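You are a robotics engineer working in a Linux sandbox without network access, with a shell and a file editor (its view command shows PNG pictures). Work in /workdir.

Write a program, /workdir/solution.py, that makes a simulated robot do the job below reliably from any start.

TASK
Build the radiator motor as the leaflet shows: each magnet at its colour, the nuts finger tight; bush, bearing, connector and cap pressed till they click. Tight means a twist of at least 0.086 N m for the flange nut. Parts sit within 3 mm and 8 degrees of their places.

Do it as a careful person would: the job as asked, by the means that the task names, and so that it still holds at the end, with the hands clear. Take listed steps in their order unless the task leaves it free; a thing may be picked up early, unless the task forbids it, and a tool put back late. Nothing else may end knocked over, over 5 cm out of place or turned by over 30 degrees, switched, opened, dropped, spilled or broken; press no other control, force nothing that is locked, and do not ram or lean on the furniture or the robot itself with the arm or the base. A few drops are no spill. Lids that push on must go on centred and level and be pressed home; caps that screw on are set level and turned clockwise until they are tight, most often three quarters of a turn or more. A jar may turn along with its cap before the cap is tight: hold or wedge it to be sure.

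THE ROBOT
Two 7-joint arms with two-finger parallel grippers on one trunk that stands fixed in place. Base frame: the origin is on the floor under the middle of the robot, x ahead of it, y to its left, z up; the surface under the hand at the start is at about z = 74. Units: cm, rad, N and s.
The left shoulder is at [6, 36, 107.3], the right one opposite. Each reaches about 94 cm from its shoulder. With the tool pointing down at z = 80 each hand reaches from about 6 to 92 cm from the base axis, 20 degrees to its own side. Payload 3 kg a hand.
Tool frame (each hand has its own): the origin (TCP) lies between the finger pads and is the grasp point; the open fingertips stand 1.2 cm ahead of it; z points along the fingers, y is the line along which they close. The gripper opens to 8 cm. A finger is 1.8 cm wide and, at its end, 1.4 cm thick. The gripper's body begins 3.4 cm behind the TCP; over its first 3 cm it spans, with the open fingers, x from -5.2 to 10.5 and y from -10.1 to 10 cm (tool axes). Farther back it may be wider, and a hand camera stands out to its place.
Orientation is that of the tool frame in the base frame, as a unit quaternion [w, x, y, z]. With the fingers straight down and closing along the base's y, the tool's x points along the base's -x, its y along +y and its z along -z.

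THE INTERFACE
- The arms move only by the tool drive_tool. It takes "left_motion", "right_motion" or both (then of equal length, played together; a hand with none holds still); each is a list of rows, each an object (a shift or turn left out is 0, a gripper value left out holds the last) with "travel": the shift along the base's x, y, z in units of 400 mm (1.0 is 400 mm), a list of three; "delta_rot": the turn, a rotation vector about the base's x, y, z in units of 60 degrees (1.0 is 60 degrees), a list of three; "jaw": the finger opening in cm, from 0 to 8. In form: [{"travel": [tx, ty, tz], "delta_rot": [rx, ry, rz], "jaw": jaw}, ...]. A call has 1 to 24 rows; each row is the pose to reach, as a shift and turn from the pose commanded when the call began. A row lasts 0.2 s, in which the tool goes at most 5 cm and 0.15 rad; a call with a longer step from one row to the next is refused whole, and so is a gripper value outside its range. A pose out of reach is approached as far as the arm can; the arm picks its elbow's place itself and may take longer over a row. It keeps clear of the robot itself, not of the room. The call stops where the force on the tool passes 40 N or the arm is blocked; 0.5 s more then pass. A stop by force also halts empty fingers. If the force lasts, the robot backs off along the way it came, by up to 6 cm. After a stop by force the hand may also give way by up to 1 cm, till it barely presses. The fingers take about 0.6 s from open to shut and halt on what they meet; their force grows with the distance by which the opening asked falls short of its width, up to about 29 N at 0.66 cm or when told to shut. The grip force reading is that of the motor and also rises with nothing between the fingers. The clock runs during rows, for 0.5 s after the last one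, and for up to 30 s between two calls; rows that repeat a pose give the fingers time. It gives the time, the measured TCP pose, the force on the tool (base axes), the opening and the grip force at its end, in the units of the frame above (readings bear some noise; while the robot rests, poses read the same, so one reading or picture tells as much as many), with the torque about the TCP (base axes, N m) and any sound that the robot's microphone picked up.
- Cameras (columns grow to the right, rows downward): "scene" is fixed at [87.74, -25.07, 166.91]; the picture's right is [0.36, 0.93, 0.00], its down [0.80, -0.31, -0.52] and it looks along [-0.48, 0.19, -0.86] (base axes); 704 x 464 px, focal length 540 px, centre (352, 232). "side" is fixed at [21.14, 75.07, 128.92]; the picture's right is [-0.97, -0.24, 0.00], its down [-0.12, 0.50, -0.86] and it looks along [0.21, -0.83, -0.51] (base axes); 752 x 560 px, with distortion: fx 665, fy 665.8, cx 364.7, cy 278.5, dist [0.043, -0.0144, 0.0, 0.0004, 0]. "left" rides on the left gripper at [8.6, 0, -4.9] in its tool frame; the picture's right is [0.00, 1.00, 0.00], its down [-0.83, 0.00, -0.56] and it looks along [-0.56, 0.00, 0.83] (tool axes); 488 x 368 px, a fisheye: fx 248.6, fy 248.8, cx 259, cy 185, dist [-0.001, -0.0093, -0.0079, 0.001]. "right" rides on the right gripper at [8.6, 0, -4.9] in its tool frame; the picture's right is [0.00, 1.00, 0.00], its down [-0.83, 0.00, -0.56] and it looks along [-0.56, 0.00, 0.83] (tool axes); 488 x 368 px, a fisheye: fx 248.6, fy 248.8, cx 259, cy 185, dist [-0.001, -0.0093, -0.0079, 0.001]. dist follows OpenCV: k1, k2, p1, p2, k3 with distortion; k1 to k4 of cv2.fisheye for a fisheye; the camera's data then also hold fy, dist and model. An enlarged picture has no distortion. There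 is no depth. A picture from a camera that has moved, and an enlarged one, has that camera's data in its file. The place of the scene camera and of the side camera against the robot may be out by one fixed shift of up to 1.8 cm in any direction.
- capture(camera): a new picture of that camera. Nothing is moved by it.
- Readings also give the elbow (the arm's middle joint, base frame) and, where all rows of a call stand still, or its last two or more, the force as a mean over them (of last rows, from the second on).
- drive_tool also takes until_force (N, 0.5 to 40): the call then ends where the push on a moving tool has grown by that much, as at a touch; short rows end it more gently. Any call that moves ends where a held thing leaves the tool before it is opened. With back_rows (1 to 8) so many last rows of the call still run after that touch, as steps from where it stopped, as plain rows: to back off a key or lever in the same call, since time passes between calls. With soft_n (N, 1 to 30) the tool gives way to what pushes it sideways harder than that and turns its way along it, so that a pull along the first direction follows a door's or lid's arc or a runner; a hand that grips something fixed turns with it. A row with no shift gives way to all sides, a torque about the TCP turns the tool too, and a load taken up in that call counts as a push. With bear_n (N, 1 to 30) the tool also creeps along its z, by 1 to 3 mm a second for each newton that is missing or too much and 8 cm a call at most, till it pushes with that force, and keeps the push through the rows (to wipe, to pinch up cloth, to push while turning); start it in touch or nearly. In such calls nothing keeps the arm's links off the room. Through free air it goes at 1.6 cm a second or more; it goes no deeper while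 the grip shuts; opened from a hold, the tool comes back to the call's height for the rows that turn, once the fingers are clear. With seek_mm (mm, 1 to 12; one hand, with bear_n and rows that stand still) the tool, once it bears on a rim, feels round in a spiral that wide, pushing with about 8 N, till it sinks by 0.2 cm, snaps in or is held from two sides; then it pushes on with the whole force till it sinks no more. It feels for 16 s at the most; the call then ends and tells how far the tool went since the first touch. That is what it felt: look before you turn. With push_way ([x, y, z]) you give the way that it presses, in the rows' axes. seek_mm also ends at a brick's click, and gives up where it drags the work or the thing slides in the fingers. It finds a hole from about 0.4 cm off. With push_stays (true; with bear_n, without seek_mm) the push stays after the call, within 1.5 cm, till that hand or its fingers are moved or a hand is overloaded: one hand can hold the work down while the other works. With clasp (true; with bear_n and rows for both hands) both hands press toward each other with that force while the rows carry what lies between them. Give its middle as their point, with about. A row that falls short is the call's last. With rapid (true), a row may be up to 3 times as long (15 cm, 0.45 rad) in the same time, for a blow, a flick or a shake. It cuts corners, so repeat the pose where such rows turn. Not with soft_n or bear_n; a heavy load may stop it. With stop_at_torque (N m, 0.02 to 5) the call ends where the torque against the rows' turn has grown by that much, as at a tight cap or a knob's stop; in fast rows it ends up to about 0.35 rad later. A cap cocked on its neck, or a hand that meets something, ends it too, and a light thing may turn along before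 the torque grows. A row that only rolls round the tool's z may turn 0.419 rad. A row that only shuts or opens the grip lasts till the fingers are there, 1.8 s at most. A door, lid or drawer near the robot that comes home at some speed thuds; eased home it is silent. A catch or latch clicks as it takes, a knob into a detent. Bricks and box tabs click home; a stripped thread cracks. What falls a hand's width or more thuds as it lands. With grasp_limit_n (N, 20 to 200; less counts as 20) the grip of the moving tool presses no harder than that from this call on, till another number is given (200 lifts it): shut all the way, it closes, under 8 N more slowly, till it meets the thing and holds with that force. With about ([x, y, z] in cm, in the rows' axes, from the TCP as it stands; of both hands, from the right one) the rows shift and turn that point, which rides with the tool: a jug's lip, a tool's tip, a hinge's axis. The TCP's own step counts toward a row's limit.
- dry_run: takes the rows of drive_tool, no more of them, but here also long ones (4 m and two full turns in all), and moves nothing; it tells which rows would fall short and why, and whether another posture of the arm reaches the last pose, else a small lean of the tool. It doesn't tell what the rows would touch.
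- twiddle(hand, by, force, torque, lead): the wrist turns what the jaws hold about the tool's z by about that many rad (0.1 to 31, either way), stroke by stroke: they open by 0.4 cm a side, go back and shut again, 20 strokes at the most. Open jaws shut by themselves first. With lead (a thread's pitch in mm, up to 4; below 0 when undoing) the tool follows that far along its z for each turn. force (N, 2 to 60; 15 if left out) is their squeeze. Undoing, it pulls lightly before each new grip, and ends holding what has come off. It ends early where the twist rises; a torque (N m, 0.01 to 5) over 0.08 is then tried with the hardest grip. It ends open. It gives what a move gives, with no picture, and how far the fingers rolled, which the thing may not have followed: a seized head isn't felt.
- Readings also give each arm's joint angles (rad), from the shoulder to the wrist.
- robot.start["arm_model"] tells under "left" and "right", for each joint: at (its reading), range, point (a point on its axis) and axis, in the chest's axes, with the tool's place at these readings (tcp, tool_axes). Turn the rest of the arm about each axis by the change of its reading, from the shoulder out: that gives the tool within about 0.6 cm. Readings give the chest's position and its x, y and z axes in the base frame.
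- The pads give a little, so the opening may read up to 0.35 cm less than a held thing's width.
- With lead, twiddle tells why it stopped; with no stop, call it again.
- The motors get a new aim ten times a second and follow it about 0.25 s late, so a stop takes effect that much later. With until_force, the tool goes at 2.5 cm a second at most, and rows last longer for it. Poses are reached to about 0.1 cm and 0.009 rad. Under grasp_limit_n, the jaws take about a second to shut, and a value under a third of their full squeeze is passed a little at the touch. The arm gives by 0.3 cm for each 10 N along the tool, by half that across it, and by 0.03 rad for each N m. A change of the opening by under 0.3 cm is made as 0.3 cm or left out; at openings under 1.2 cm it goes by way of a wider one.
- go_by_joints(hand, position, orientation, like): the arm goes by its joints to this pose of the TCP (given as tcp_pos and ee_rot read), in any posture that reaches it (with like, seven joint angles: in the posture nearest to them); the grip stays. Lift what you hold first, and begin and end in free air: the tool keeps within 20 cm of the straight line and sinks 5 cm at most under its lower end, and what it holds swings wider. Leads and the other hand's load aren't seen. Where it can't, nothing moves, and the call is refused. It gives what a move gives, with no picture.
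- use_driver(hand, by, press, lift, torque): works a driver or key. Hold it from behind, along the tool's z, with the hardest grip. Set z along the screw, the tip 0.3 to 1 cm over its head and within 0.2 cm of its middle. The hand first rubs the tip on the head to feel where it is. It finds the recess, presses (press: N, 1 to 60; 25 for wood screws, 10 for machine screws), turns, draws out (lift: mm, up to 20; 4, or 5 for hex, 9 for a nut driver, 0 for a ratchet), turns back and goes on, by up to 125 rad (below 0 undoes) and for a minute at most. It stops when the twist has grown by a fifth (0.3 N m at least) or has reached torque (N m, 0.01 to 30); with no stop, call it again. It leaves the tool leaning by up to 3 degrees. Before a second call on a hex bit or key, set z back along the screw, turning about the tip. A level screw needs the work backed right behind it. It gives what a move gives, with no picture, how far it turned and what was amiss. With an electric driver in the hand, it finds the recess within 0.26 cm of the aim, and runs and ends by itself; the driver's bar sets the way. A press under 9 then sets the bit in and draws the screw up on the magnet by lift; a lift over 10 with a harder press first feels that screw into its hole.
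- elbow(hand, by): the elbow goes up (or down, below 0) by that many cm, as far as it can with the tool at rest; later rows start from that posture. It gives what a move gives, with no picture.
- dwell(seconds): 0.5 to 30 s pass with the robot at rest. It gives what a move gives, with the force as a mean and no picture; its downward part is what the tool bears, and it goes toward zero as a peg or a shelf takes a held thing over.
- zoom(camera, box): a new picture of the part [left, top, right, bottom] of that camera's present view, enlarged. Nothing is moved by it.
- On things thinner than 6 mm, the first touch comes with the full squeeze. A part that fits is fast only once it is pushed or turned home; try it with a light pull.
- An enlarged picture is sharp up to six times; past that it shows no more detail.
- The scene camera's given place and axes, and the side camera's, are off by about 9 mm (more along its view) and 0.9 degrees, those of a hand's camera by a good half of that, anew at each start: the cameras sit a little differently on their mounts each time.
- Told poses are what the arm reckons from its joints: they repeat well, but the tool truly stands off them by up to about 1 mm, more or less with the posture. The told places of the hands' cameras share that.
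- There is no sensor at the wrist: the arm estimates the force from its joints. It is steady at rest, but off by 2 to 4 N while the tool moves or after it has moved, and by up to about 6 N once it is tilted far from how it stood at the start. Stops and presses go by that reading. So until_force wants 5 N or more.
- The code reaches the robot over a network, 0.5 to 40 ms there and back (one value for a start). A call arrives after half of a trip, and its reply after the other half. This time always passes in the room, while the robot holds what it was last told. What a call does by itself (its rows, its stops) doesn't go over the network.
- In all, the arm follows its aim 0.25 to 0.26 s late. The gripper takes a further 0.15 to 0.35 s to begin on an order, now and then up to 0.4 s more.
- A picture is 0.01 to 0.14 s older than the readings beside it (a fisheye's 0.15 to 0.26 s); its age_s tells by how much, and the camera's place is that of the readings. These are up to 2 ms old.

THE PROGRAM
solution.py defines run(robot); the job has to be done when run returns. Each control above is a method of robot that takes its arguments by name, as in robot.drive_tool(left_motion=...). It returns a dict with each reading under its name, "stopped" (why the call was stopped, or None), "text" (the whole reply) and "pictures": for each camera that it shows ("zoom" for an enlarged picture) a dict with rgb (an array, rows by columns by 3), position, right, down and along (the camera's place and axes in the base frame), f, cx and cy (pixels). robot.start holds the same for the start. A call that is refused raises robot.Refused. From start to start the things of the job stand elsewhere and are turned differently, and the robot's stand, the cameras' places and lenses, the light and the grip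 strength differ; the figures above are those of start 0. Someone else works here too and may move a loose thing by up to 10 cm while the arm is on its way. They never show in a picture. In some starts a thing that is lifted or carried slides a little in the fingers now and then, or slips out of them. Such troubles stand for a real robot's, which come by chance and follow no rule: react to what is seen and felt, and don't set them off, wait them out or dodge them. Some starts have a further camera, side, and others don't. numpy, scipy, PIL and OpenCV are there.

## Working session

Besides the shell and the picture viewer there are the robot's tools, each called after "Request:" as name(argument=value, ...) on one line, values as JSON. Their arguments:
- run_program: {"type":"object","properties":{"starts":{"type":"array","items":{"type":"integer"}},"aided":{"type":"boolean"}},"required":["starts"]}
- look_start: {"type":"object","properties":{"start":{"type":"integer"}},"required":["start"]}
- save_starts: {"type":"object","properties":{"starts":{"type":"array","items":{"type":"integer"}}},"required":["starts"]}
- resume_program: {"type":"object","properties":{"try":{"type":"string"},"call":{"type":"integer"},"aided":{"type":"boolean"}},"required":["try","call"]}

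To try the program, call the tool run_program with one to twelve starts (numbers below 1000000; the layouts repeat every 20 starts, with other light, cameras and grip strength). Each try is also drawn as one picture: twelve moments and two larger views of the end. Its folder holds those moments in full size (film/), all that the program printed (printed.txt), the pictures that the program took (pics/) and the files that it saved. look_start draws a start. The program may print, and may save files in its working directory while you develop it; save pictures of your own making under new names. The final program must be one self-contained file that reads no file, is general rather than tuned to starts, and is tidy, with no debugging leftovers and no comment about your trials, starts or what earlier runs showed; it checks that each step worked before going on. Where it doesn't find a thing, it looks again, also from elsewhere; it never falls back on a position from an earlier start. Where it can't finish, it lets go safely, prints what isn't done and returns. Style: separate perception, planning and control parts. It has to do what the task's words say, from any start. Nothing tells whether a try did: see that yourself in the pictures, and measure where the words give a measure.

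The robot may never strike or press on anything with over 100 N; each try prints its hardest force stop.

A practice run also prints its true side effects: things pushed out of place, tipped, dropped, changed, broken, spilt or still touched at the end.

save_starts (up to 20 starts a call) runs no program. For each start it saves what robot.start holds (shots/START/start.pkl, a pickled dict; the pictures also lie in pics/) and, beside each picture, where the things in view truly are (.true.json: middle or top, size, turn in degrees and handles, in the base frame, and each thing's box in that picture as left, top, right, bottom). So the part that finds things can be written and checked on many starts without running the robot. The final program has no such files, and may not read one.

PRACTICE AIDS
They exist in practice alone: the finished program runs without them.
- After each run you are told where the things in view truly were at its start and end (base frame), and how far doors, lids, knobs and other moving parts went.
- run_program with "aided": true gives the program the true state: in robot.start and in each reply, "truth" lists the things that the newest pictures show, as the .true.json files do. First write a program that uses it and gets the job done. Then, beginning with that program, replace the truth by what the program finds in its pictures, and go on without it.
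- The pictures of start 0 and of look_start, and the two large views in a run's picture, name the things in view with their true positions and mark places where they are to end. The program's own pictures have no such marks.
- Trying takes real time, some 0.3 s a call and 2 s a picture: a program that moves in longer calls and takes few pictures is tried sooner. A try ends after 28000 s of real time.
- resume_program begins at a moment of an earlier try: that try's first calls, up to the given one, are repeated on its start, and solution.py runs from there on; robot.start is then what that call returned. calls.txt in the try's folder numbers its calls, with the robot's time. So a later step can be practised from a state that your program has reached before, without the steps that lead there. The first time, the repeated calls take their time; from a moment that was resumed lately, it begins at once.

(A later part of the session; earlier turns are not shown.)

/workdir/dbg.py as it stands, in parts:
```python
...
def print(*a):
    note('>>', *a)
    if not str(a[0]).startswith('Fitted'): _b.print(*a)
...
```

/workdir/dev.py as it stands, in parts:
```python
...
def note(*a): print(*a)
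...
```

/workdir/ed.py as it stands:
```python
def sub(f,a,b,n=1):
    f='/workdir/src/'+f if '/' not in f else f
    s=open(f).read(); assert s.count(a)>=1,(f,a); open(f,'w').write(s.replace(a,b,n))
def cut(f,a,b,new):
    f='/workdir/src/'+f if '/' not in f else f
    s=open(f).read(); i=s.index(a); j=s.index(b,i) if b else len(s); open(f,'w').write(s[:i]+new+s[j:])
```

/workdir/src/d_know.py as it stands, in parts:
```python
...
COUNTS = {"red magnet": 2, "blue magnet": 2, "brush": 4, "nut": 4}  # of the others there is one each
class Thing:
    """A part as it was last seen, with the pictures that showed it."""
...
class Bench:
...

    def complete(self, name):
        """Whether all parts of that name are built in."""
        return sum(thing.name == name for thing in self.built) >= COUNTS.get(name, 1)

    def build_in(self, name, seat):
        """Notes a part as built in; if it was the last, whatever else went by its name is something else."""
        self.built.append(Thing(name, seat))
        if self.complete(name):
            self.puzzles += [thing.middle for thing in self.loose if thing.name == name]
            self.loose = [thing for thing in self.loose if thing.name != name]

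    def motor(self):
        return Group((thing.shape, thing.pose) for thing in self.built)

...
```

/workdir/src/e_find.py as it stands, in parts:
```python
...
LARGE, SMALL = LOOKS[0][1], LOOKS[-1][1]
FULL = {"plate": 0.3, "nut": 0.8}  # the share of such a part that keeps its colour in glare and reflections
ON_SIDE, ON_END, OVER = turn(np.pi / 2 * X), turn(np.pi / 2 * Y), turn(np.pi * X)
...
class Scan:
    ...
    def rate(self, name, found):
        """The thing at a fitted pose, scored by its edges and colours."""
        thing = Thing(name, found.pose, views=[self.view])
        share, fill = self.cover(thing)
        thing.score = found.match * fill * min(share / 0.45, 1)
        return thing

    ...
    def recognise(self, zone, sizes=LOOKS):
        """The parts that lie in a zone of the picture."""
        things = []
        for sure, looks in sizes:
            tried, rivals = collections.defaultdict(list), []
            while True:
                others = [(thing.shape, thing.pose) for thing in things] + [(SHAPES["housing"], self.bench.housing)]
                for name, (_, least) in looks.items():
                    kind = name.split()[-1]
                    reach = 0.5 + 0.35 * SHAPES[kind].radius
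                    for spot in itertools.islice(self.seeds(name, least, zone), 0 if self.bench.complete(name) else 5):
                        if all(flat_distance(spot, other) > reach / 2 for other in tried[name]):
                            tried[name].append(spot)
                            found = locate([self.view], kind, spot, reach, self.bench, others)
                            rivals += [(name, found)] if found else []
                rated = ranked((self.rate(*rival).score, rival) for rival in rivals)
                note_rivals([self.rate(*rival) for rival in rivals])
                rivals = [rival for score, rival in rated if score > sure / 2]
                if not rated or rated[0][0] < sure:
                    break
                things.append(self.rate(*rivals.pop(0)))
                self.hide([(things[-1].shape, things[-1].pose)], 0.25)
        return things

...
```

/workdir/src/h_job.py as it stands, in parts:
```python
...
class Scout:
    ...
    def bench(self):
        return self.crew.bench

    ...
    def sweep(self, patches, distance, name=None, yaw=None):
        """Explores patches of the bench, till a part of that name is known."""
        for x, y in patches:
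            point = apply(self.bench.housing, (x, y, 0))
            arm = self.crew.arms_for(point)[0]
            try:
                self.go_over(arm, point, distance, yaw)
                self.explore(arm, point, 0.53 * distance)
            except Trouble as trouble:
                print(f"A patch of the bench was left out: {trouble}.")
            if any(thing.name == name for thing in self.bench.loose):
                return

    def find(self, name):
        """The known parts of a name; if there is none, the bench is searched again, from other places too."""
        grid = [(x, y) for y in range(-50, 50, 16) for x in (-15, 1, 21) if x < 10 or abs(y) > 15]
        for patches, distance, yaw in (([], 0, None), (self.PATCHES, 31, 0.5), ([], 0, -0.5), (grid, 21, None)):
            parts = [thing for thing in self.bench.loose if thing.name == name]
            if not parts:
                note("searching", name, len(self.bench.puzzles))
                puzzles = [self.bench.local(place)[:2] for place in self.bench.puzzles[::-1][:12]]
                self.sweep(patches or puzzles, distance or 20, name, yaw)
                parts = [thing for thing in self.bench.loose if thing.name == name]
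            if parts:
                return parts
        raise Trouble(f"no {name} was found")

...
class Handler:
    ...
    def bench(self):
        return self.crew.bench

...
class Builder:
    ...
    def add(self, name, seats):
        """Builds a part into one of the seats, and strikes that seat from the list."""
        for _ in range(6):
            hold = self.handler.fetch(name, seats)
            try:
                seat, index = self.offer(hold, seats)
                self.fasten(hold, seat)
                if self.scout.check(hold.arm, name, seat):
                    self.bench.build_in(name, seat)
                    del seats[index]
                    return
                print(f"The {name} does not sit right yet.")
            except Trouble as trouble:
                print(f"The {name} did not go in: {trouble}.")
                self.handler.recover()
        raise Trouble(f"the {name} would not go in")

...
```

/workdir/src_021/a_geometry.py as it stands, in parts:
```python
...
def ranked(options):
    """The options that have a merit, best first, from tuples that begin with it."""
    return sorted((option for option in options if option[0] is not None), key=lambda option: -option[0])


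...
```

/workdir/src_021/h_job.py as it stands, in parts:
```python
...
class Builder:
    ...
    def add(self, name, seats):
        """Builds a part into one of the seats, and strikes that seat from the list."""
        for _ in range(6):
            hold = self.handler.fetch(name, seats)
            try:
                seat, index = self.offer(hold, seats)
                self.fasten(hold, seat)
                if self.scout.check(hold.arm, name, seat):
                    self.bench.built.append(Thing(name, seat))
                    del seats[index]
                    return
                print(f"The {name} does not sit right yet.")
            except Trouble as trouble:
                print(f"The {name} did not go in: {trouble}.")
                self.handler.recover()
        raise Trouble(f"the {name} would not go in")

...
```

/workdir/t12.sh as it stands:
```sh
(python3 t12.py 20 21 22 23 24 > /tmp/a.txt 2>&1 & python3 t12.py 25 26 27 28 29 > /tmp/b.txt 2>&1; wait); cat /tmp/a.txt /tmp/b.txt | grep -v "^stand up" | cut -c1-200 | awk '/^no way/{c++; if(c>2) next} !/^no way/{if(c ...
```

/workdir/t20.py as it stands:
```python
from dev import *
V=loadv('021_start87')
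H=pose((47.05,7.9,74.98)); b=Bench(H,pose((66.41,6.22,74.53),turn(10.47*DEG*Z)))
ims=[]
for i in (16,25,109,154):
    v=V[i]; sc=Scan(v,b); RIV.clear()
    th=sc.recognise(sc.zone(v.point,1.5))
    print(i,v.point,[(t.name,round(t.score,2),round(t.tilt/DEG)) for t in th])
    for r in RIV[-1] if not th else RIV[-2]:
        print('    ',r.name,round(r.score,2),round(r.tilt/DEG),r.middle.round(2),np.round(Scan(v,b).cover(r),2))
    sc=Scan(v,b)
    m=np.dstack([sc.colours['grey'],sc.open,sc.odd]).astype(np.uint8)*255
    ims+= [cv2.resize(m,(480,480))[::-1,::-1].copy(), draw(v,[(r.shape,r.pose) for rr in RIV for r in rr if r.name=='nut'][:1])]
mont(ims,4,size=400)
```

```bash
cd /workdir && python3 - <<'E'
from ed import *
sub('e_find.py','''FULL = {"plate": 0.3, "nut": 0.8}  # the share of such a part that keeps its colour in glare and reflections''','''FULL = {"plate": 0.3}  # the share of such a part that stands out from the mat even in a glare''')
cut('d_know.py','    def complete(self, name):','    def motor(self):','''    def unbuilt(self, name):
        """How many parts of that name are not built in yet."""
        return COUNTS.get(name, 1) - sum(thing.name == name for thing in self.built)

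    def doubt_surplus(self):
        """Where more things go by a name than there can be, turns the least certain into puzzles."""
        for name in {thing.name for thing in self.loose}:
            namesakes = ranked((thing.score, thing) for thing in self.loose if thing.name == name)
            for _, thing in namesakes[self.unbuilt(name):]:
                self.loose.remove(thing)
                self.puzzles.append(thing.middle)

''')
sub('h_job.py','self.bench.build_in(name, seat)','self.bench.built.append(Thing(name, seat))')
sub('e_find.py','0 if self.bench.complete(name) else 5','5 if self.bench.unbuilt(name) else 0')
sub('e_find.py','''                if not rated or rated[0][0] < sure:
                    break
                things.append(self.rate(*rivals.pop(0)))
''','''                known = collections.Counter(thing.name for thing in self.bench.loose + things)
                likely = ranked((score * (1 if known[name] < self.bench.unbuilt(name) else 0.8), k)
                                for k, (score, (name, _)) in enumerate(rated) if score >= sure)
                if not likely:
                    break
                things.append(self.rate(*rivals.pop(likely[0][1])))
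''')
sub('e_find.py','''        """The parts that lie in a zone of the picture."""''','''        """The parts that lie in a zone of the picture. Of rival names, one that is still lacking is preferred."""''')
sub('h_job.py','''                note("searching", name, len(self.bench.puzzles))
''','''                note("searching", name, len(self.bench.puzzles))
                self.bench.doubt_surplus()
''')
E
sh t3.sh; python3 t20.py | grep -v "^  "
```

```text
20 30 NEW cap 0.48 riv 0 - tilt 0  [ 43.  -47.6  74.4] cover [0.32 0.94] 1.9
20 38 NEW stand 0.43 riv 0 - tilt 0  [ 56.1 -17.9  75.4] cover [1.   0.64] 1.7
20 40 NEW connector 0.41 riv 0 - tilt 89  [ 33.  -13.2  74.6] cover [0.24 0.98] 4.6
25 30 BAD nut 0.44 riv 0.22 brush tilt 94  [ 39.8 -40.5  74.7] cover [1.   0.71] 1.8
28 33 NEW stand 0.49 riv 0 - tilt 0  [ 51.1 -12.8  75.5] cover [1.   0.85] 2.5
stand 4 0.5125 min 0.43 maxriv 
spacer 7 0.588571 min 0.55 maxriv 0.51
cap 3 0.51 min 0.48 maxriv 
nut 42 0.66881 min 0.53 maxriv 0.35
red_magnet 18 0.831111 min 0.7 maxriv 
connector 7 0.632857 min 0.41 maxriv 
plate 9 0.696667 min 0.53 maxriv 
bush 11 0.62 min 0.53 maxriv 0.15
armature 9 0.554444 min 0.49 maxriv 
shield 9 0.732222 min 0.66 maxriv 0.21
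blue_magnet 22 0.773636 min 0.5 maxriv 
bearing 9 0.631111 min 0.6 maxriv 0.21
brush 43 0.653023 min 0.48 maxriv 0.43
6.89637
16 [ 28.932 -20.47   74.978] [('nut', np.float64(0.53), 94)]
25 [ 28.924 -20.598  74.978] []
109 [ 28.9   -20.476  74.978] [('nut', np.float64(0.48), 94)]
154 [ 28.918 -20.476  74.978] [('nut', np.float64(0.72), 94)]
```

```bash
cd /workdir && python3 - <<'E'
from ed import *
sub('h_job.py','''            except Trouble as trouble:
                print(f"A patch of the bench was left out: {trouble}.")
''','''            except Trouble as trouble:
                note("patch left out", trouble)
                continue
''')
E
export OMP_NUM_THREADS=1; sh t12.sh && sh mk.sh && python3 -c "import solution" && cp -r src src_022
```

```text
== 20 [51.98 -2.  ]
no way left [42.601 10.835 87.084] [37.611 14.057 79.533] [  0.012 -28.      0.   ] [ 0.544  0.28   0.099  2.226 -0.15   1.121 -0.13 ]
no way left [42.601 10.835 87.084] [37.951 14.057 79.533] [  0.012 -28.      0.   ] [ 0.544  0.28   0.099  2.226 -0.15   1.121 -0.13 ]
  ...7
swings [2, 3] [0.55, 0.63] 37
== 21 [47.1  -2.04]
swings [0, 3] [0.44, 0.67] 26
== 22 [52.17 -1.94]
no way left [42.6    8.731 87.244] [38.048 12.061 79.79 ] [  0.02 -24.     0.  ] [ 0.625  0.305  0.056  2.181 -0.137  1.14  -0.143]
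no way left [42.6    8.731 87.244] [38.083 12.061 79.702] [  0.02 -28.     0.  ] [ 0.625  0.305  0.056  2.181 -0.137  1.14  -0.143]
  ...6
swings [2, 5] [0.62, 0.73] 30
== 23 [47.22  2.98]
swings [4, 7] [0.65, 0.72] 38
== 24 [47.    3.12]
swings [3, 4] [0.53, 1.11] 18
== 25 [52.14 -1.95]
swings [3, 2] [0.76, 0.6] 34
== 26 [ 52.04 -11.99]
swings [0, 1] [0.53, 0.7] 24
== 27 [47.1   8.01]
swings [2, 2] [0.63, 0.64] 11
== 28 [47.06  3.11]
no way right [37.277 -9.372 87.298] [ 33.093 -11.785  79.714] [-29.995 -28.      0.   ] [ 0.721  0.197  0.025  2.345 -0.126  1.083 -0.142]
no way right [37.277 -9.372 87.298] [ 32.799 -11.615  79.714] [-29.995 -28.      0.   ] [ 0.721  0.197  0.025  2.345 -0.126  1.083 -0.142]
  ...8
swings [2, 5] [0.64, 0.72] 27
== 29 [52.14 -2.07]
swings [0, 4] [0.58, 0.69] 26
```

Request:
run_program(starts=[76,87,100,101,102,106])

```text
start 76: the program ran to its end; ended at 2002 s after 991 calls; force stops 0; side effects: none; picture: runs/022_start76/film.png
truly, at the start (base frame, cm): red field magnet middle [34.4, 33.7, 75.4], turned 113.0 degrees; blue field magnet middle [35.6, 17.5, 76.3], turned -90.0 degrees; red field magnet middle [30.7, 5.3, 75.1], turned 169.0 degrees; blue field magnet middle [27.7, 10.0, 75.4], turned 41.0 degrees; rewound armature middle [56.1, -25.5, 78.3], turned 14.0 degrees; brush plate middle [49.5, 8.5, 75.7], turned -90.0 degrees; carbon brush middle [31.5, -44.9, 74.5], turned -123.0 degrees; carbon brush middle [53.7, -40.4, 75.4], turned 72.0 degrees; carbon brush middle [43.3, -25.4, 75.4], turned -178.0 degrees; carbon brush middle [46.6, -31.3, 75.4], turned 78.0 degrees; nylon spacer middle [27.9, -28.4, 74.3], turned -129.0 degrees; motor end shield middle [55.0, 26.5, 75.7], turned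 92.0 degrees; bronze bush middle [35.5, -38.8, 75.4], turned 180.0 degrees; shaft bearing middle [27.7, -22.9, 74.4], turned 101.0 degrees; flange nut middle [34.1, -23.0, 75.3], turned -90.0 degrees; flange nut middle [40.6, -29.0, 75.3], turned -138.0 degrees
truly, at the end (base frame, cm): red field magnet middle [47.1, -11.0, 77.5], turned -90.0 degrees; blue field magnet middle [43.1, -7.0, 77.5], turned 180.0 degrees; red field magnet middle [47.1, -2.9, 77.5], turned 90.0 degrees; blue field magnet middle [51.1, -6.9, 77.5], turned -1.0 degrees; rewound armature middle [47.1, -7.0, 78.8], turned 105.0 degrees; brush plate middle [46.0, -6.9, 80.1], turned -90.0 degrees; carbon brush middle [44.5, -6.9, 80.1], turned -1.0 degrees; carbon brush middle [47.0, -9.4, 80.1], turned 89.0 degrees; carbon brush middle [49.6, -6.9, 80.1], turned 180.0 degrees; carbon brush middle [47.1, -4.4, 80.1], turned 90.0 degrees; nylon spacer middle [47.1, -7.0, 81.0], turned -99.0 degrees; motor end shield middle [46.9, -7.0, 81.7], turned -90.0 degrees; bronze bush middle [47.1, -7.0, 75.8], turned -105.0 degrees; shaft bearing middle [47.1, -7.0, 81.8], turned 131.0 degrees; flange nut middle [51.0, -11.6, 81.6], turned -89.0 degrees; flange nut middle [42.5, -3.1, 81.6], turned -123.0 degrees
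The red magnet has to be taken again: the left arm was stopped: stopped in row 9 (left hand): the held thing left the tool; the commanded pose is now the measured one.

start 87: the program ran to its end; ended at 2031 s after 994 calls; force stops 1, the hardest at 40 N; side effects: none; picture: runs/022_start87/film.png
truly, at the start (base frame, cm): red field magnet middle [30.8, 45.1, 76.0], turned -169.0 degrees; blue field magnet middle [35.6, 32.5, 76.3], turned -90.0 degrees; red field magnet middle [26.7, 21.8, 75.4], turned 140.0 degrees; blue field magnet middle [32.4, 22.6, 76.3], turned 28.0 degrees; rewound armature middle [51.1, -8.0, 78.4], turned -90.0 degrees; brush plate middle [49.5, 23.5, 75.7], turned -90.0 degrees; carbon brush middle [30.2, -25.0, 75.4], turned 76.0 degrees; carbon brush middle [56.7, -27.2, 75.4], turned -174.0 degrees; carbon brush middle [26.9, -4.7, 74.5], turned -179.0 degrees; carbon brush middle [37.8, -21.3, 75.4], turned 6.0 degrees; nylon spacer middle [42.4, -12.4, 75.2], turned -109.0 degrees; motor end shield middle [53.6, 39.0, 75.7], turned -63.0 degrees; bronze bush middle [58.2, -12.7, 75.4], turned 171.0 degrees; shaft bearing middle [26.9, -0.5, 74.4], turned 80.0 degrees; flange nut middle [34.1, -8.0, 75.3], turned -90.0 degrees; flange nut middle [30.9, -14.1, 75.3], turned 154.0 degrees
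truly, at the end (base frame, cm): red field magnet middle [47.1, 12.1, 77.5], turned 90.0 degrees; blue field magnet middle [43.1, 8.0, 77.5], turned -180.0 degrees; red field magnet middle [47.1, 4.0, 77.5], turned -90.0 degrees; blue field magnet middle [51.1, 8.0, 77.5], turned 0.0 degrees; rewound armature middle [47.1, 8.0, 78.8], turned -76.0 degrees; brush plate middle [46.0, 8.0, 80.1], turned -90.0 degrees; carbon brush middle [49.6, 8.0, 80.1], turned 179.0 degrees; carbon brush middle [44.6, 8.0, 80.1], turned -1.0 degrees; carbon brush middle [47.1, 5.5, 80.1], turned 88.0 degrees; carbon brush middle [47.1, 10.6, 80.1], turned 90.0 degrees; nylon spacer middle [47.1, 8.0, 81.0], turned -95.0 degrees; motor end shield middle [46.9, 8.0, 81.7], turned -90.0 degrees; bronze bush middle [47.1, 8.0, 75.8], turned 168.0 degrees; shaft bearing middle [47.1, 8.0, 81.8], turned 76.0 degrees; flange nut middle [50.9, 12.6, 81.6], turned -69.0 degrees; flange nut middle [42.5, 4.2, 81.6], turned 175.0 degrees
The nut has to be taken again: the nut is not where it was.

start 100: the program ran to its end; ended at 2087 s after 1041 calls; force stops 0; side effects: none; picture: runs/022_start100/film.png
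truly, at the start (base frame, cm): red field magnet middle [43.3, 31.2, 76.3], turned 77.0 degrees; blue field magnet middle [40.6, 22.5, 76.3], turned -90.0 degrees; red field magnet middle [32.8, 13.8, 74.7], turned 10.0 degrees; blue field magnet middle [31.9, 20.0, 75.4], turned -147.0 degrees; rewound armature middle [33.7, -7.0, 77.5], turned -2.0 degrees; brush plate middle [54.5, 13.5, 75.7], turned -90.0 degrees; carbon brush middle [57.2, -32.5, 75.4], turned -75.0 degrees; carbon brush middle [34.4, -0.5, 75.1], turned 177.0 degrees; carbon brush middle [63.6, -17.1, 75.4], turned -69.0 degrees; carbon brush middle [53.6, -22.2, 75.4], turned 164.0 degrees; nylon spacer middle [31.3, -32.4, 74.3], turned -118.0 degrees; motor end shield middle [59.5, 30.0, 75.7], turned -64.0 degrees; bronze bush middle [37.5, -40.9, 74.5], turned 112.0 degrees; shaft bearing middle [63.8, -29.0, 75.3], turned 56.0 degrees; flange nut middle [39.1, -18.0, 75.3], turned -90.0 degrees; flange nut middle [30.8, -19.7, 74.4], turned 4.0 degrees
truly, at the end (base frame, cm): red field magnet middle [52.1, 2.0, 77.5], turned 90.0 degrees; blue field magnet middle [48.1, -2.0, 77.5], turned 179.0 degrees; red field magnet middle [52.1, -6.0, 77.5], turned -91.0 degrees; blue field magnet middle [56.2, -1.9, 77.5], turned 1.0 degrees; rewound armature middle [52.1, -2.0, 78.8], turned -17.0 degrees; brush plate middle [51.0, -2.0, 80.1], turned -90.0 degrees; carbon brush middle [52.1, -4.5, 80.1], turned -91.0 degrees; carbon brush middle [54.7, -2.0, 80.1], turned 0.0 degrees; carbon brush middle [49.7, -2.0, 80.1], turned 179.0 degrees; carbon brush middle [52.2, 0.6, 80.1], turned -90.0 degrees; nylon spacer middle [52.1, -2.0, 81.0], turned -90.0 degrees; motor end shield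 middle [52.0, -2.0, 81.7], turned -90.0 degrees; bronze bush middle [52.1, -2.0, 75.8], turned 170.0 degrees; shaft bearing middle [52.1, -2.0, 81.8], turned 89.0 degrees; flange nut middle [56.0, -6.6, 81.6], turned -85.0 degrees; flange nut middle [47.5, 1.9, 81.6], turned 58.0 degrees
The brush did not go in: the left arm was stopped: stopped in row 7 (left hand): the held thing left the tool; the commanded pose is now the measured one.
The brush has to be taken again: the right arm was stopped: stopped in row 9 (right hand): the held thing left the tool; the commanded pose is now the measured one.
The spacer has to be taken again: the right arm was stopped: stopped in row 5 (right hand): the held thing left the tool; the commanded pose is now the measured one.
The spacer did not go in: the right arm was stopped: stopped in row 4 (right hand): the held thing left the tool; the commanded pose is now the measured one.

start 101: the program ran to its end; ended at 2325 s after 1209 calls; force stops 0; side effects: none; picture: runs/022_start101/film.png
truly, at the start (base frame, cm): red field magnet middle [41.6, 30.5, 76.3], turned -37.0 degrees; blue field magnet middle [35.6, 22.5, 76.3], turned -90.0 degrees; red field magnet middle [30.8, 14.7, 76.3], turned 112.0 degrees; blue field magnet middle [26.5, 20.7, 75.4], turned -10.0 degrees; rewound armature middle [65.9, -33.1, 77.5], turned 79.0 degrees; brush plate middle [45.7, 13.1, 75.7], turned -105.0 degrees; carbon brush middle [46.6, -21.2, 75.4], turned -11.0 degrees; carbon brush middle [28.4, -19.8, 74.5], turned -161.0 degrees; carbon brush middle [32.7, -2.3, 75.4], turned 109.0 degrees; carbon brush middle [52.9, -38.2, 75.1], turned 114.0 degrees; nylon spacer middle [26.3, -35.9, 74.3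], turned -115.0 degrees; motor end shield middle [59.1, 28.4, 75.7], turned -75.0 degrees; bronze bush middle [56.4, -28.7, 75.4], turned -54.0 degrees; shaft bearing middle [27.5, -15.9, 74.4], turned -128.0 degrees; flange nut middle [34.1, -18.0, 75.3], turned -90.0 degrees; flange nut middle [30.4, -24.0, 75.3], turned -34.0 degrees
truly, at the end (base frame, cm): red field magnet middle [47.1, 2.0, 77.5], turned 90.0 degrees; blue field magnet middle [43.1, -2.0, 77.5], turned 180.0 degrees; red field magnet middle [47.1, -6.1, 77.5], turned -90.0 degrees; blue field magnet middle [51.1, -2.0, 77.5], turned 0.0 degrees; rewound armature middle [47.1, -2.0, 78.8], turned 123.0 degrees; brush plate middle [46.0, -2.0, 80.1], turned -90.0 degrees; carbon brush middle [47.1, 0.6, 80.1], turned 91.0 degrees; carbon brush middle [49.6, -1.9, 80.1], turned -180.0 degrees; carbon brush middle [47.1, -4.5, 80.1], turned 90.0 degrees; carbon brush middle [44.6, -2.0, 80.1], turned 0.0 degrees; nylon spacer middle [47.1, -2.0, 81.0], turned -21.0 degrees; motor end shield middle [46.9, -2.0, 81.7], turned -90.0 degrees; bronze bush middle [47.1, -2.0, 75.8], turned 10.0 degrees; shaft bearing middle [47.1, -2.0, 81.8], turned -71.0 degrees; flange nut middle [42.5, 1.8, 81.6], turned -73.0 degrees; flange nut middle [50.9, 2.6, 81.6], turned -43.0 degrees
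The nut did not go in: the right arm was stopped: stopped in row 4 (right hand): the held thing left the tool; the commanded pose is now the measured one.
The nut has to be taken again: the right arm was stopped: stopped in row 6 (right hand): the held thing left the tool; the commanded pose is now the measured one.
The nut has to be taken again: the right arm was stopped: stopped in row 13 (right hand): the held thing left the tool; the commanded pose is now the measured one.
The connector has to be taken again: the fingers met something on their way down.

start 102: the program ran to its end; ended at 1299 s after 858 calls; force stops 0; side effects: none; picture: runs/022_start102/film.png
truly, at the start (base frame, cm): red field magnet middle [46.1, 31.7, 76.3], turned 81.0 degrees; blue field magnet middle [40.6, 22.5, 76.3], turned -90.0 degrees; red field magnet middle [40.6, 10.5, 76.3], turned -90.0 degrees; blue field magnet middle [32.4, 11.7, 74.6], turned -16.0 degrees; rewound armature middle [33.6, 0.6, 77.5], turned -64.0 degrees; brush plate middle [54.5, 13.5, 75.7], turned -90.0 degrees; carbon brush middle [38.8, -37.0, 75.4], turned -77.0 degrees; carbon brush middle [50.2, -35.1, 75.4], turned 90.0 degrees; carbon brush middle [51.0, -21.5, 75.4], turned 133.0 degrees; carbon brush middle [43.9, -15.4, 75.4], turned 19.0 degrees; nylon spacer middle [32.0, -44.9, 74.3], turned 117.0 degrees; motor end shield middle [63.0, 27.6, 75.7], turned 152.0 degrees; bronze bush middle [42.8, -21.7, 75.4], turned -89.0 degrees; shaft bearing middle [48.5, -42.1, 74.4], turned -125.0 degrees; flange nut middle [39.1, -18.0, 75.3], turned -90.0 degrees; flange nut middle [31.8, -19.0, 74.4], turned 136.0 degrees
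truly, at the end (base frame, cm): red field magnet middle [52.1, 2.0, 77.5], turned 90.0 degrees; blue field magnet middle [48.1, -2.0, 77.5], turned -180.0 degrees; red field magnet middle [52.1, -6.0, 77.5], turned -90.0 degrees; blue field magnet middle [40.1, 11.9, 75.5], turned 90.0 degrees; rewound armature middle [33.6, 0.6, 77.5], turned -64.0 degrees; brush plate middle [54.5, 13.5, 75.7], turned -90.0 degrees; carbon brush middle [38.8, -37.0, 75.4], turned -77.0 degrees; carbon brush middle [50.2, -35.1, 75.4], turned 90.0 degrees; carbon brush middle [51.0, -21.5, 75.4], turned 133.0 degrees; carbon brush middle [43.9, -15.4, 75.4], turned 19.0 degrees; nylon spacer middle [32.0, -44.9, 74.3], turned 117.0 degrees; motor end shield middle [63.0, 27.6, 75.7], turned 152.0 degrees; bronze bush middle [52.1, -2.0, 75.8], turned -58.0 degrees; shaft bearing middle [48.5, -42.1, 74.4], turned -125.0 degrees; flange nut middle [39.1, -18.0, 75.3], turned -90.0 degrees; flange nut middle [31.8, -19.0, 74.4], turned 136.0 degrees
Stopped, as the blue magnet could not be taken. Not fitted: 1 x blue magnet, 1 x armature, 1 x plate, 4 x brush, 1 x spacer, 1 x bearing, 1 x shield, 4 x nut, 1 x cap, 1 x connector.

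start 106: the program ran to its end; ended at 1919 s after 909 calls; force stops 0; side effects: none; picture: runs/022_start106/film.png
truly, at the start (base frame, cm): red field magnet middle [36.5, 31.0, 75.4], turned -16.0 degrees; blue field magnet middle [40.6, 12.5, 76.3], turned -90.0 degrees; red field magnet middle [30.3, 1.5, 75.4], turned -177.0 degrees; blue field magnet middle [36.4, 6.7, 76.3], turned 89.0 degrees; rewound armature middle [37.0, -13.6, 78.4], turned -65.0 degrees; brush plate middle [58.8, 5.2, 75.7], turned 90.0 degrees; carbon brush middle [35.9, -50.7, 74.5], turned -94.0 degrees; carbon brush middle [64.7, -32.1, 75.1], turned 170.0 degrees; carbon brush middle [73.7, -40.9, 74.5], turned -13.0 degrees; carbon brush middle [60.0, -32.7, 75.4], turned 18.0 degrees; nylon spacer middle [61.3, -51.1, 74.3], turned -30.0 degrees; motor end shield middle [58.7, 19.8, 75.7], turned -14.0 degrees; bronze bush middle [61.8, -55.5, 74.5], turned 141.0 degrees; shaft bearing middle [32.9, -34.1, 74.4], turned 94.0 degrees; flange nut middle [39.1, -28.0, 75.3], turned -90.0 degrees; flange nut middle [51.4, -31.4, 75.3], turned -172.0 degrees
truly, at the end (base frame, cm): red field magnet middle [52.1, -16.1, 77.5], turned -90.0 degrees; blue field magnet middle [48.1, -12.0, 77.5], turned -180.0 degrees; red field magnet middle [52.1, -8.0, 77.5], turned 90.0 degrees; blue field magnet middle [56.2, -12.0, 77.5], turned 1.0 degrees; rewound armature middle [52.1, -12.1, 78.8], turned -64.0 degrees; brush plate middle [51.0, -12.0, 80.1], turned -90.0 degrees; carbon brush middle [52.2, -14.6, 80.1], turned -90.0 degrees; carbon brush middle [54.7, -12.0, 80.1], turned -180.0 degrees; carbon brush middle [49.7, -12.0, 80.1], turned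 178.0 degrees; carbon brush middle [52.2, -9.5, 80.1], turned 90.0 degrees; nylon spacer middle [52.1, -12.1, 81.0], turned 16.0 degrees; motor end shield middle [52.0, -12.0, 81.7], turned -90.0 degrees; bronze bush middle [52.1, -12.0, 75.8], turned -169.0 degrees; shaft bearing middle [52.1, -12.1, 81.8], turned 141.0 degrees; flange nut middle [47.5, -8.2, 81.6], turned -88.0 degrees; flange nut middle [56.0, -7.4, 81.6], turned -142.0 degrees
The bush has to be taken again: the bush is not where it was.
The brush does not sit right yet.
```

```bash
cd /workdir && grep -v "no way" runs/022_start102/notes.txt | sed -n '/Fitted: blue/,$p' | cut -c1-220 | head -70; grep -c "no way" runs/022_start102/notes.txt
```

```text
[196 v56] >> Fitted: blue magnet.
[201 v57] found blue magnet [32.4 11.7 74.7] t90 0.84;
[202 v58] top blue magnet [ 32.01  10.27  74.31 -62.26  70.09  50.93] 90
[204 v58] stand up -7.66 2.88 [-15.71  -0.     0.35] [40.06 13.38 76.36] [-90.  -0.   0.]
[207 v59] two blue magnet [ 32.02  10.28  74.25 -62.28  70.36  50.97] [0.06 0.   0.01 0.   0.19 0.17] 0.91
[213 v59] at grasp [0.06 0.07 0.03] [-0.7 -0.8 -0.7] [-15.74   0.17   0.16]
[215 v59] shut 2.81 30.5 [-0.8 -0.9 -0.6]
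[219 v59] put down [-0.05 -0.06  0.  ] [-0.2 -2.  -0.2]
[225 v60] found blue magnet [40.  11.6 75.6] t90 0.75;
[226 v61] top blue magnet [38.55 11.71 75.22  8.23 90.3   7.01] 91
[228 v61] stand up -7.6 2.88 [-90.73   0.    -0.6 ] [40.06 12.59 76.39] [-90.  -0.   0.]
[231 v62] two blue magnet [38.54 11.7  75.15  7.78 89.97  6.52] [ 0.07 -0.02 -0.01 -0.   -0.36 -0.59] 0.87
[235 v62] at grasp [ 0.01 -0.03  0.06] [-1.1  0.2  0.2] [-90.78  -0.6   -0.24]
[237 v62] shut 2.85 30.4 [-1.   0.1 -0.3]
[241 v62] put down [0.09 0.02 0.06] [-1.6 -0.4 -0.7]
[247 v63] found blue magnet [40.2 11.9 75.6] t90 0.73;
[248 v64] top blue magnet [38.7  12.02 75.21  6.24 90.69  6.55] 91
[250 v64] stand up -7.6 2.88 [-89.74  -0.    -0.84] [40.06 12.59 76.41] [-90.  -0.   0.]
[253 v65] two blue magnet [38.71 12.01 75.16  6.92 89.96  7.25] [ 0.05 -0.02  0.01 -0.06 -0.69  0.89] 0.84
[256 v65] at grasp [ 0.   -0.04 -0.02] [-0.9 -2.8  0.3] [-89.78   0.89  -0.14]
[258 v65] shut 2.85 30.8 [-0.9 -2.8  0.3]
[262 v65] put down [ 0.02 -0.01  0.06] [-1.1  1.3 -0.2]
[268 v66] found blue magnet [40.  12.  75.6] t91 0.74;
[269 v67] top blue magnet [38.62 12.03 75.23  6.54 90.63  6.19] 91
[271 v67] stand up -7.6 2.88 [-90.17   0.    -0.81] [40.06 12.59 76.39] [-90.  -0.   0.]
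[274 v68] two blue magnet [38.63 12.01 75.16  7.32 89.81  6.97] [ 0.06 -0.02  0.01 -0.06 -0.77  1.01] 0.85
[278 v68] at grasp [ 0.   -0.05  0.04] [-0.5 -0.7 -0.3] [-90.22   1.    -0.04]
[280 v68] shut 2.85 30.7 [-0.7 -0.7 -0.3]
[284 v68] put down [-0.02 -0.07 -0.  ] [-0.3  0.6 -0.2]
[290 v69] found blue magnet [40.1 11.9 75.6] t90 0.74;
[291 v70] top blue magnet [38.65 11.96 75.2   6.48 90.48  6.24] 91
[293 v70] stand up -7.6 2.88 [-90.1    0.    -0.66] [40.06 12.59 76.41] [-90.  -0.   0.]
[296 v71] two blue magnet [38.65 11.97 75.15  7.17 90.01  6.99] [ 0.05 -0.    0.   -0.07 -0.42  0.92] 0.86
[299 v71] at grasp [ 0.04  0.   -0.01] [-0.6 -1.8  0.3] [-90.1    0.92  -0.23]
[301 v71] shut 2.85 30.6 [-0.6 -1.8  0.4]
[305 v71] put down [ 0.08 -0.09 -0.02] [-1.3  0.1  0.1]
[311 v72] found blue magnet [40.2 11.9 75.6] t90 0.73;
[312 v73] top blue magnet [38.7  11.95 75.21  6.47 90.56  6.26] 91
[314 v73] stand up -7.6 2.88 [-90.08   0.    -0.74] [40.06 12.59 76.4 ] [-90.  -0.   0.]
[317 v74] two blue magnet [38.73 11.95 75.18  7.16 89.98  6.97] [ 0.03 -0.01  0.03 -0.06 -0.55  0.9 ] 0.85
[320 v74] at grasp [0.04 0.04 0.03] [-0.5 -1.   0.2] [-90.11   0.9   -0.19]
[322 v74] shut 2.85 30.8 [-0.9 -1.5  0.1]
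[326 v74] put down [ 0.05 -0.01  0.03] [-1.6 -0.7 -0.5]
[332 v75] found blue magnet [40.1 11.9 75.6] t91 0.74;
[333 v76] top blue magnet [38.67 12.   75.19  8.38 90.28  6.96] 91
[335 v76] stand up -7.6 2.88 [-90.85   0.    -0.59] [40.06 12.59 76.43] [-90.  -0.   0.]
[338 v77] two blue magnet [38.67 11.97 75.15  7.91 89.97  6.47] [ 0.04 -0.04  0.01 -0.01 -0.34 -0.6 ] 0.88
[342 v77] at grasp [ 0.01 -0.04 -0.02] [-0.9 -2.   1. ] [-90.9   -0.6   -0.25]
[344 v77] shut 2.85 31.2 [-0.9 -2.   1.1]
[348 v77] put down [-0.01  0.03 -0.01] [-0.5 -1.5 -0.1]
[353 v77] swung left [13.21, 31.18, 138.8] [ 0.3   0.01  0.3   2.69 -0.02  0.44 -0.95] [-0.3   0.    0.3  -0.   -0.01  0.    0.01] [0.02 0.  ]
[354 v77] drift left 2.5 [ 0.41  0.32  0.27  2.17 -0.21  1.16 -0.09] [ 0.68  0.3  -0.    2.18 -0.12  1.14 -0.16]
[355 v78] found blue magnet [40.1 11.9 75.6] t91 0.74;
[356 v79] top blue magnet [38.63 12.02 75.2   6.61 90.56  6.01] 91
[358 v79] stand up -7.6 2.88 [-90.33   0.    -0.74] [40.06 12.59 76.41] [-90.  -0.   0.]
[361 v80] two blue magnet [38.64 12.02 75.17  7.42 89.98  6.81] [ 0.04 -0.01  0.   -0.04 -0.53  1.03] 0.86
[366 v80] at grasp [ 0.   -0.03  0.01] [-1.2 -1.1 -0.8] [-90.38   1.03  -0.22]
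[368 v80] shut 2.85 30.7 [-1.1 -1.1 -1. ]
[372 v80] put down [ 0.03 -0.02  0.  ] [-1.2 -1.4 -1.2]
[378 v81] found blue magnet [40.1 11.9 75.6] t90 0.72;
[379 v82] top blue magnet [38.66 12.01 75.22  6.27 90.6   6.59] 91
[381 v82] stand up -7.6 2.88 [-89.74  -0.    -0.75] [40.06 12.59 76.39] [-90.  -0.   0.]
[384 v83] two blue magnet [38.67 12.   75.17  6.93 89.84  7.29] [ 0.05 -0.02  0.01 -0.08 -0.72  0.88] 0.84
[390 v83] at grasp [ 0.04 -0.03  0.02] [-0.5 -0.9 -0.2] [-89.77   0.88  -0.03]
[392 v83] shut 2.85 30.5 [-0.5 -0.8 -0.2]
[396 v83] put down [ 0.05 -0.04  0.03] [ 0.   0.  -0.4]
[402 v84] found blue magnet [40.2 11.9 75.6] t91 0.74;
[403 v85] top blue magnet [38.72 11.96 75.19  6.41 90.62  6.41] 91
[405 v85] stand up -7.6 2.88 [-89.94   0.    -0.79] [40.06 12.59 76.42] [-90.  -0.   0.]
[408 v86] two blue magnet [38.72 11.95 75.16  7.09 89.79  7.13] [ 0.03 -0.01  0.   -0.09 -0.79  0.91] 0.85
151
```

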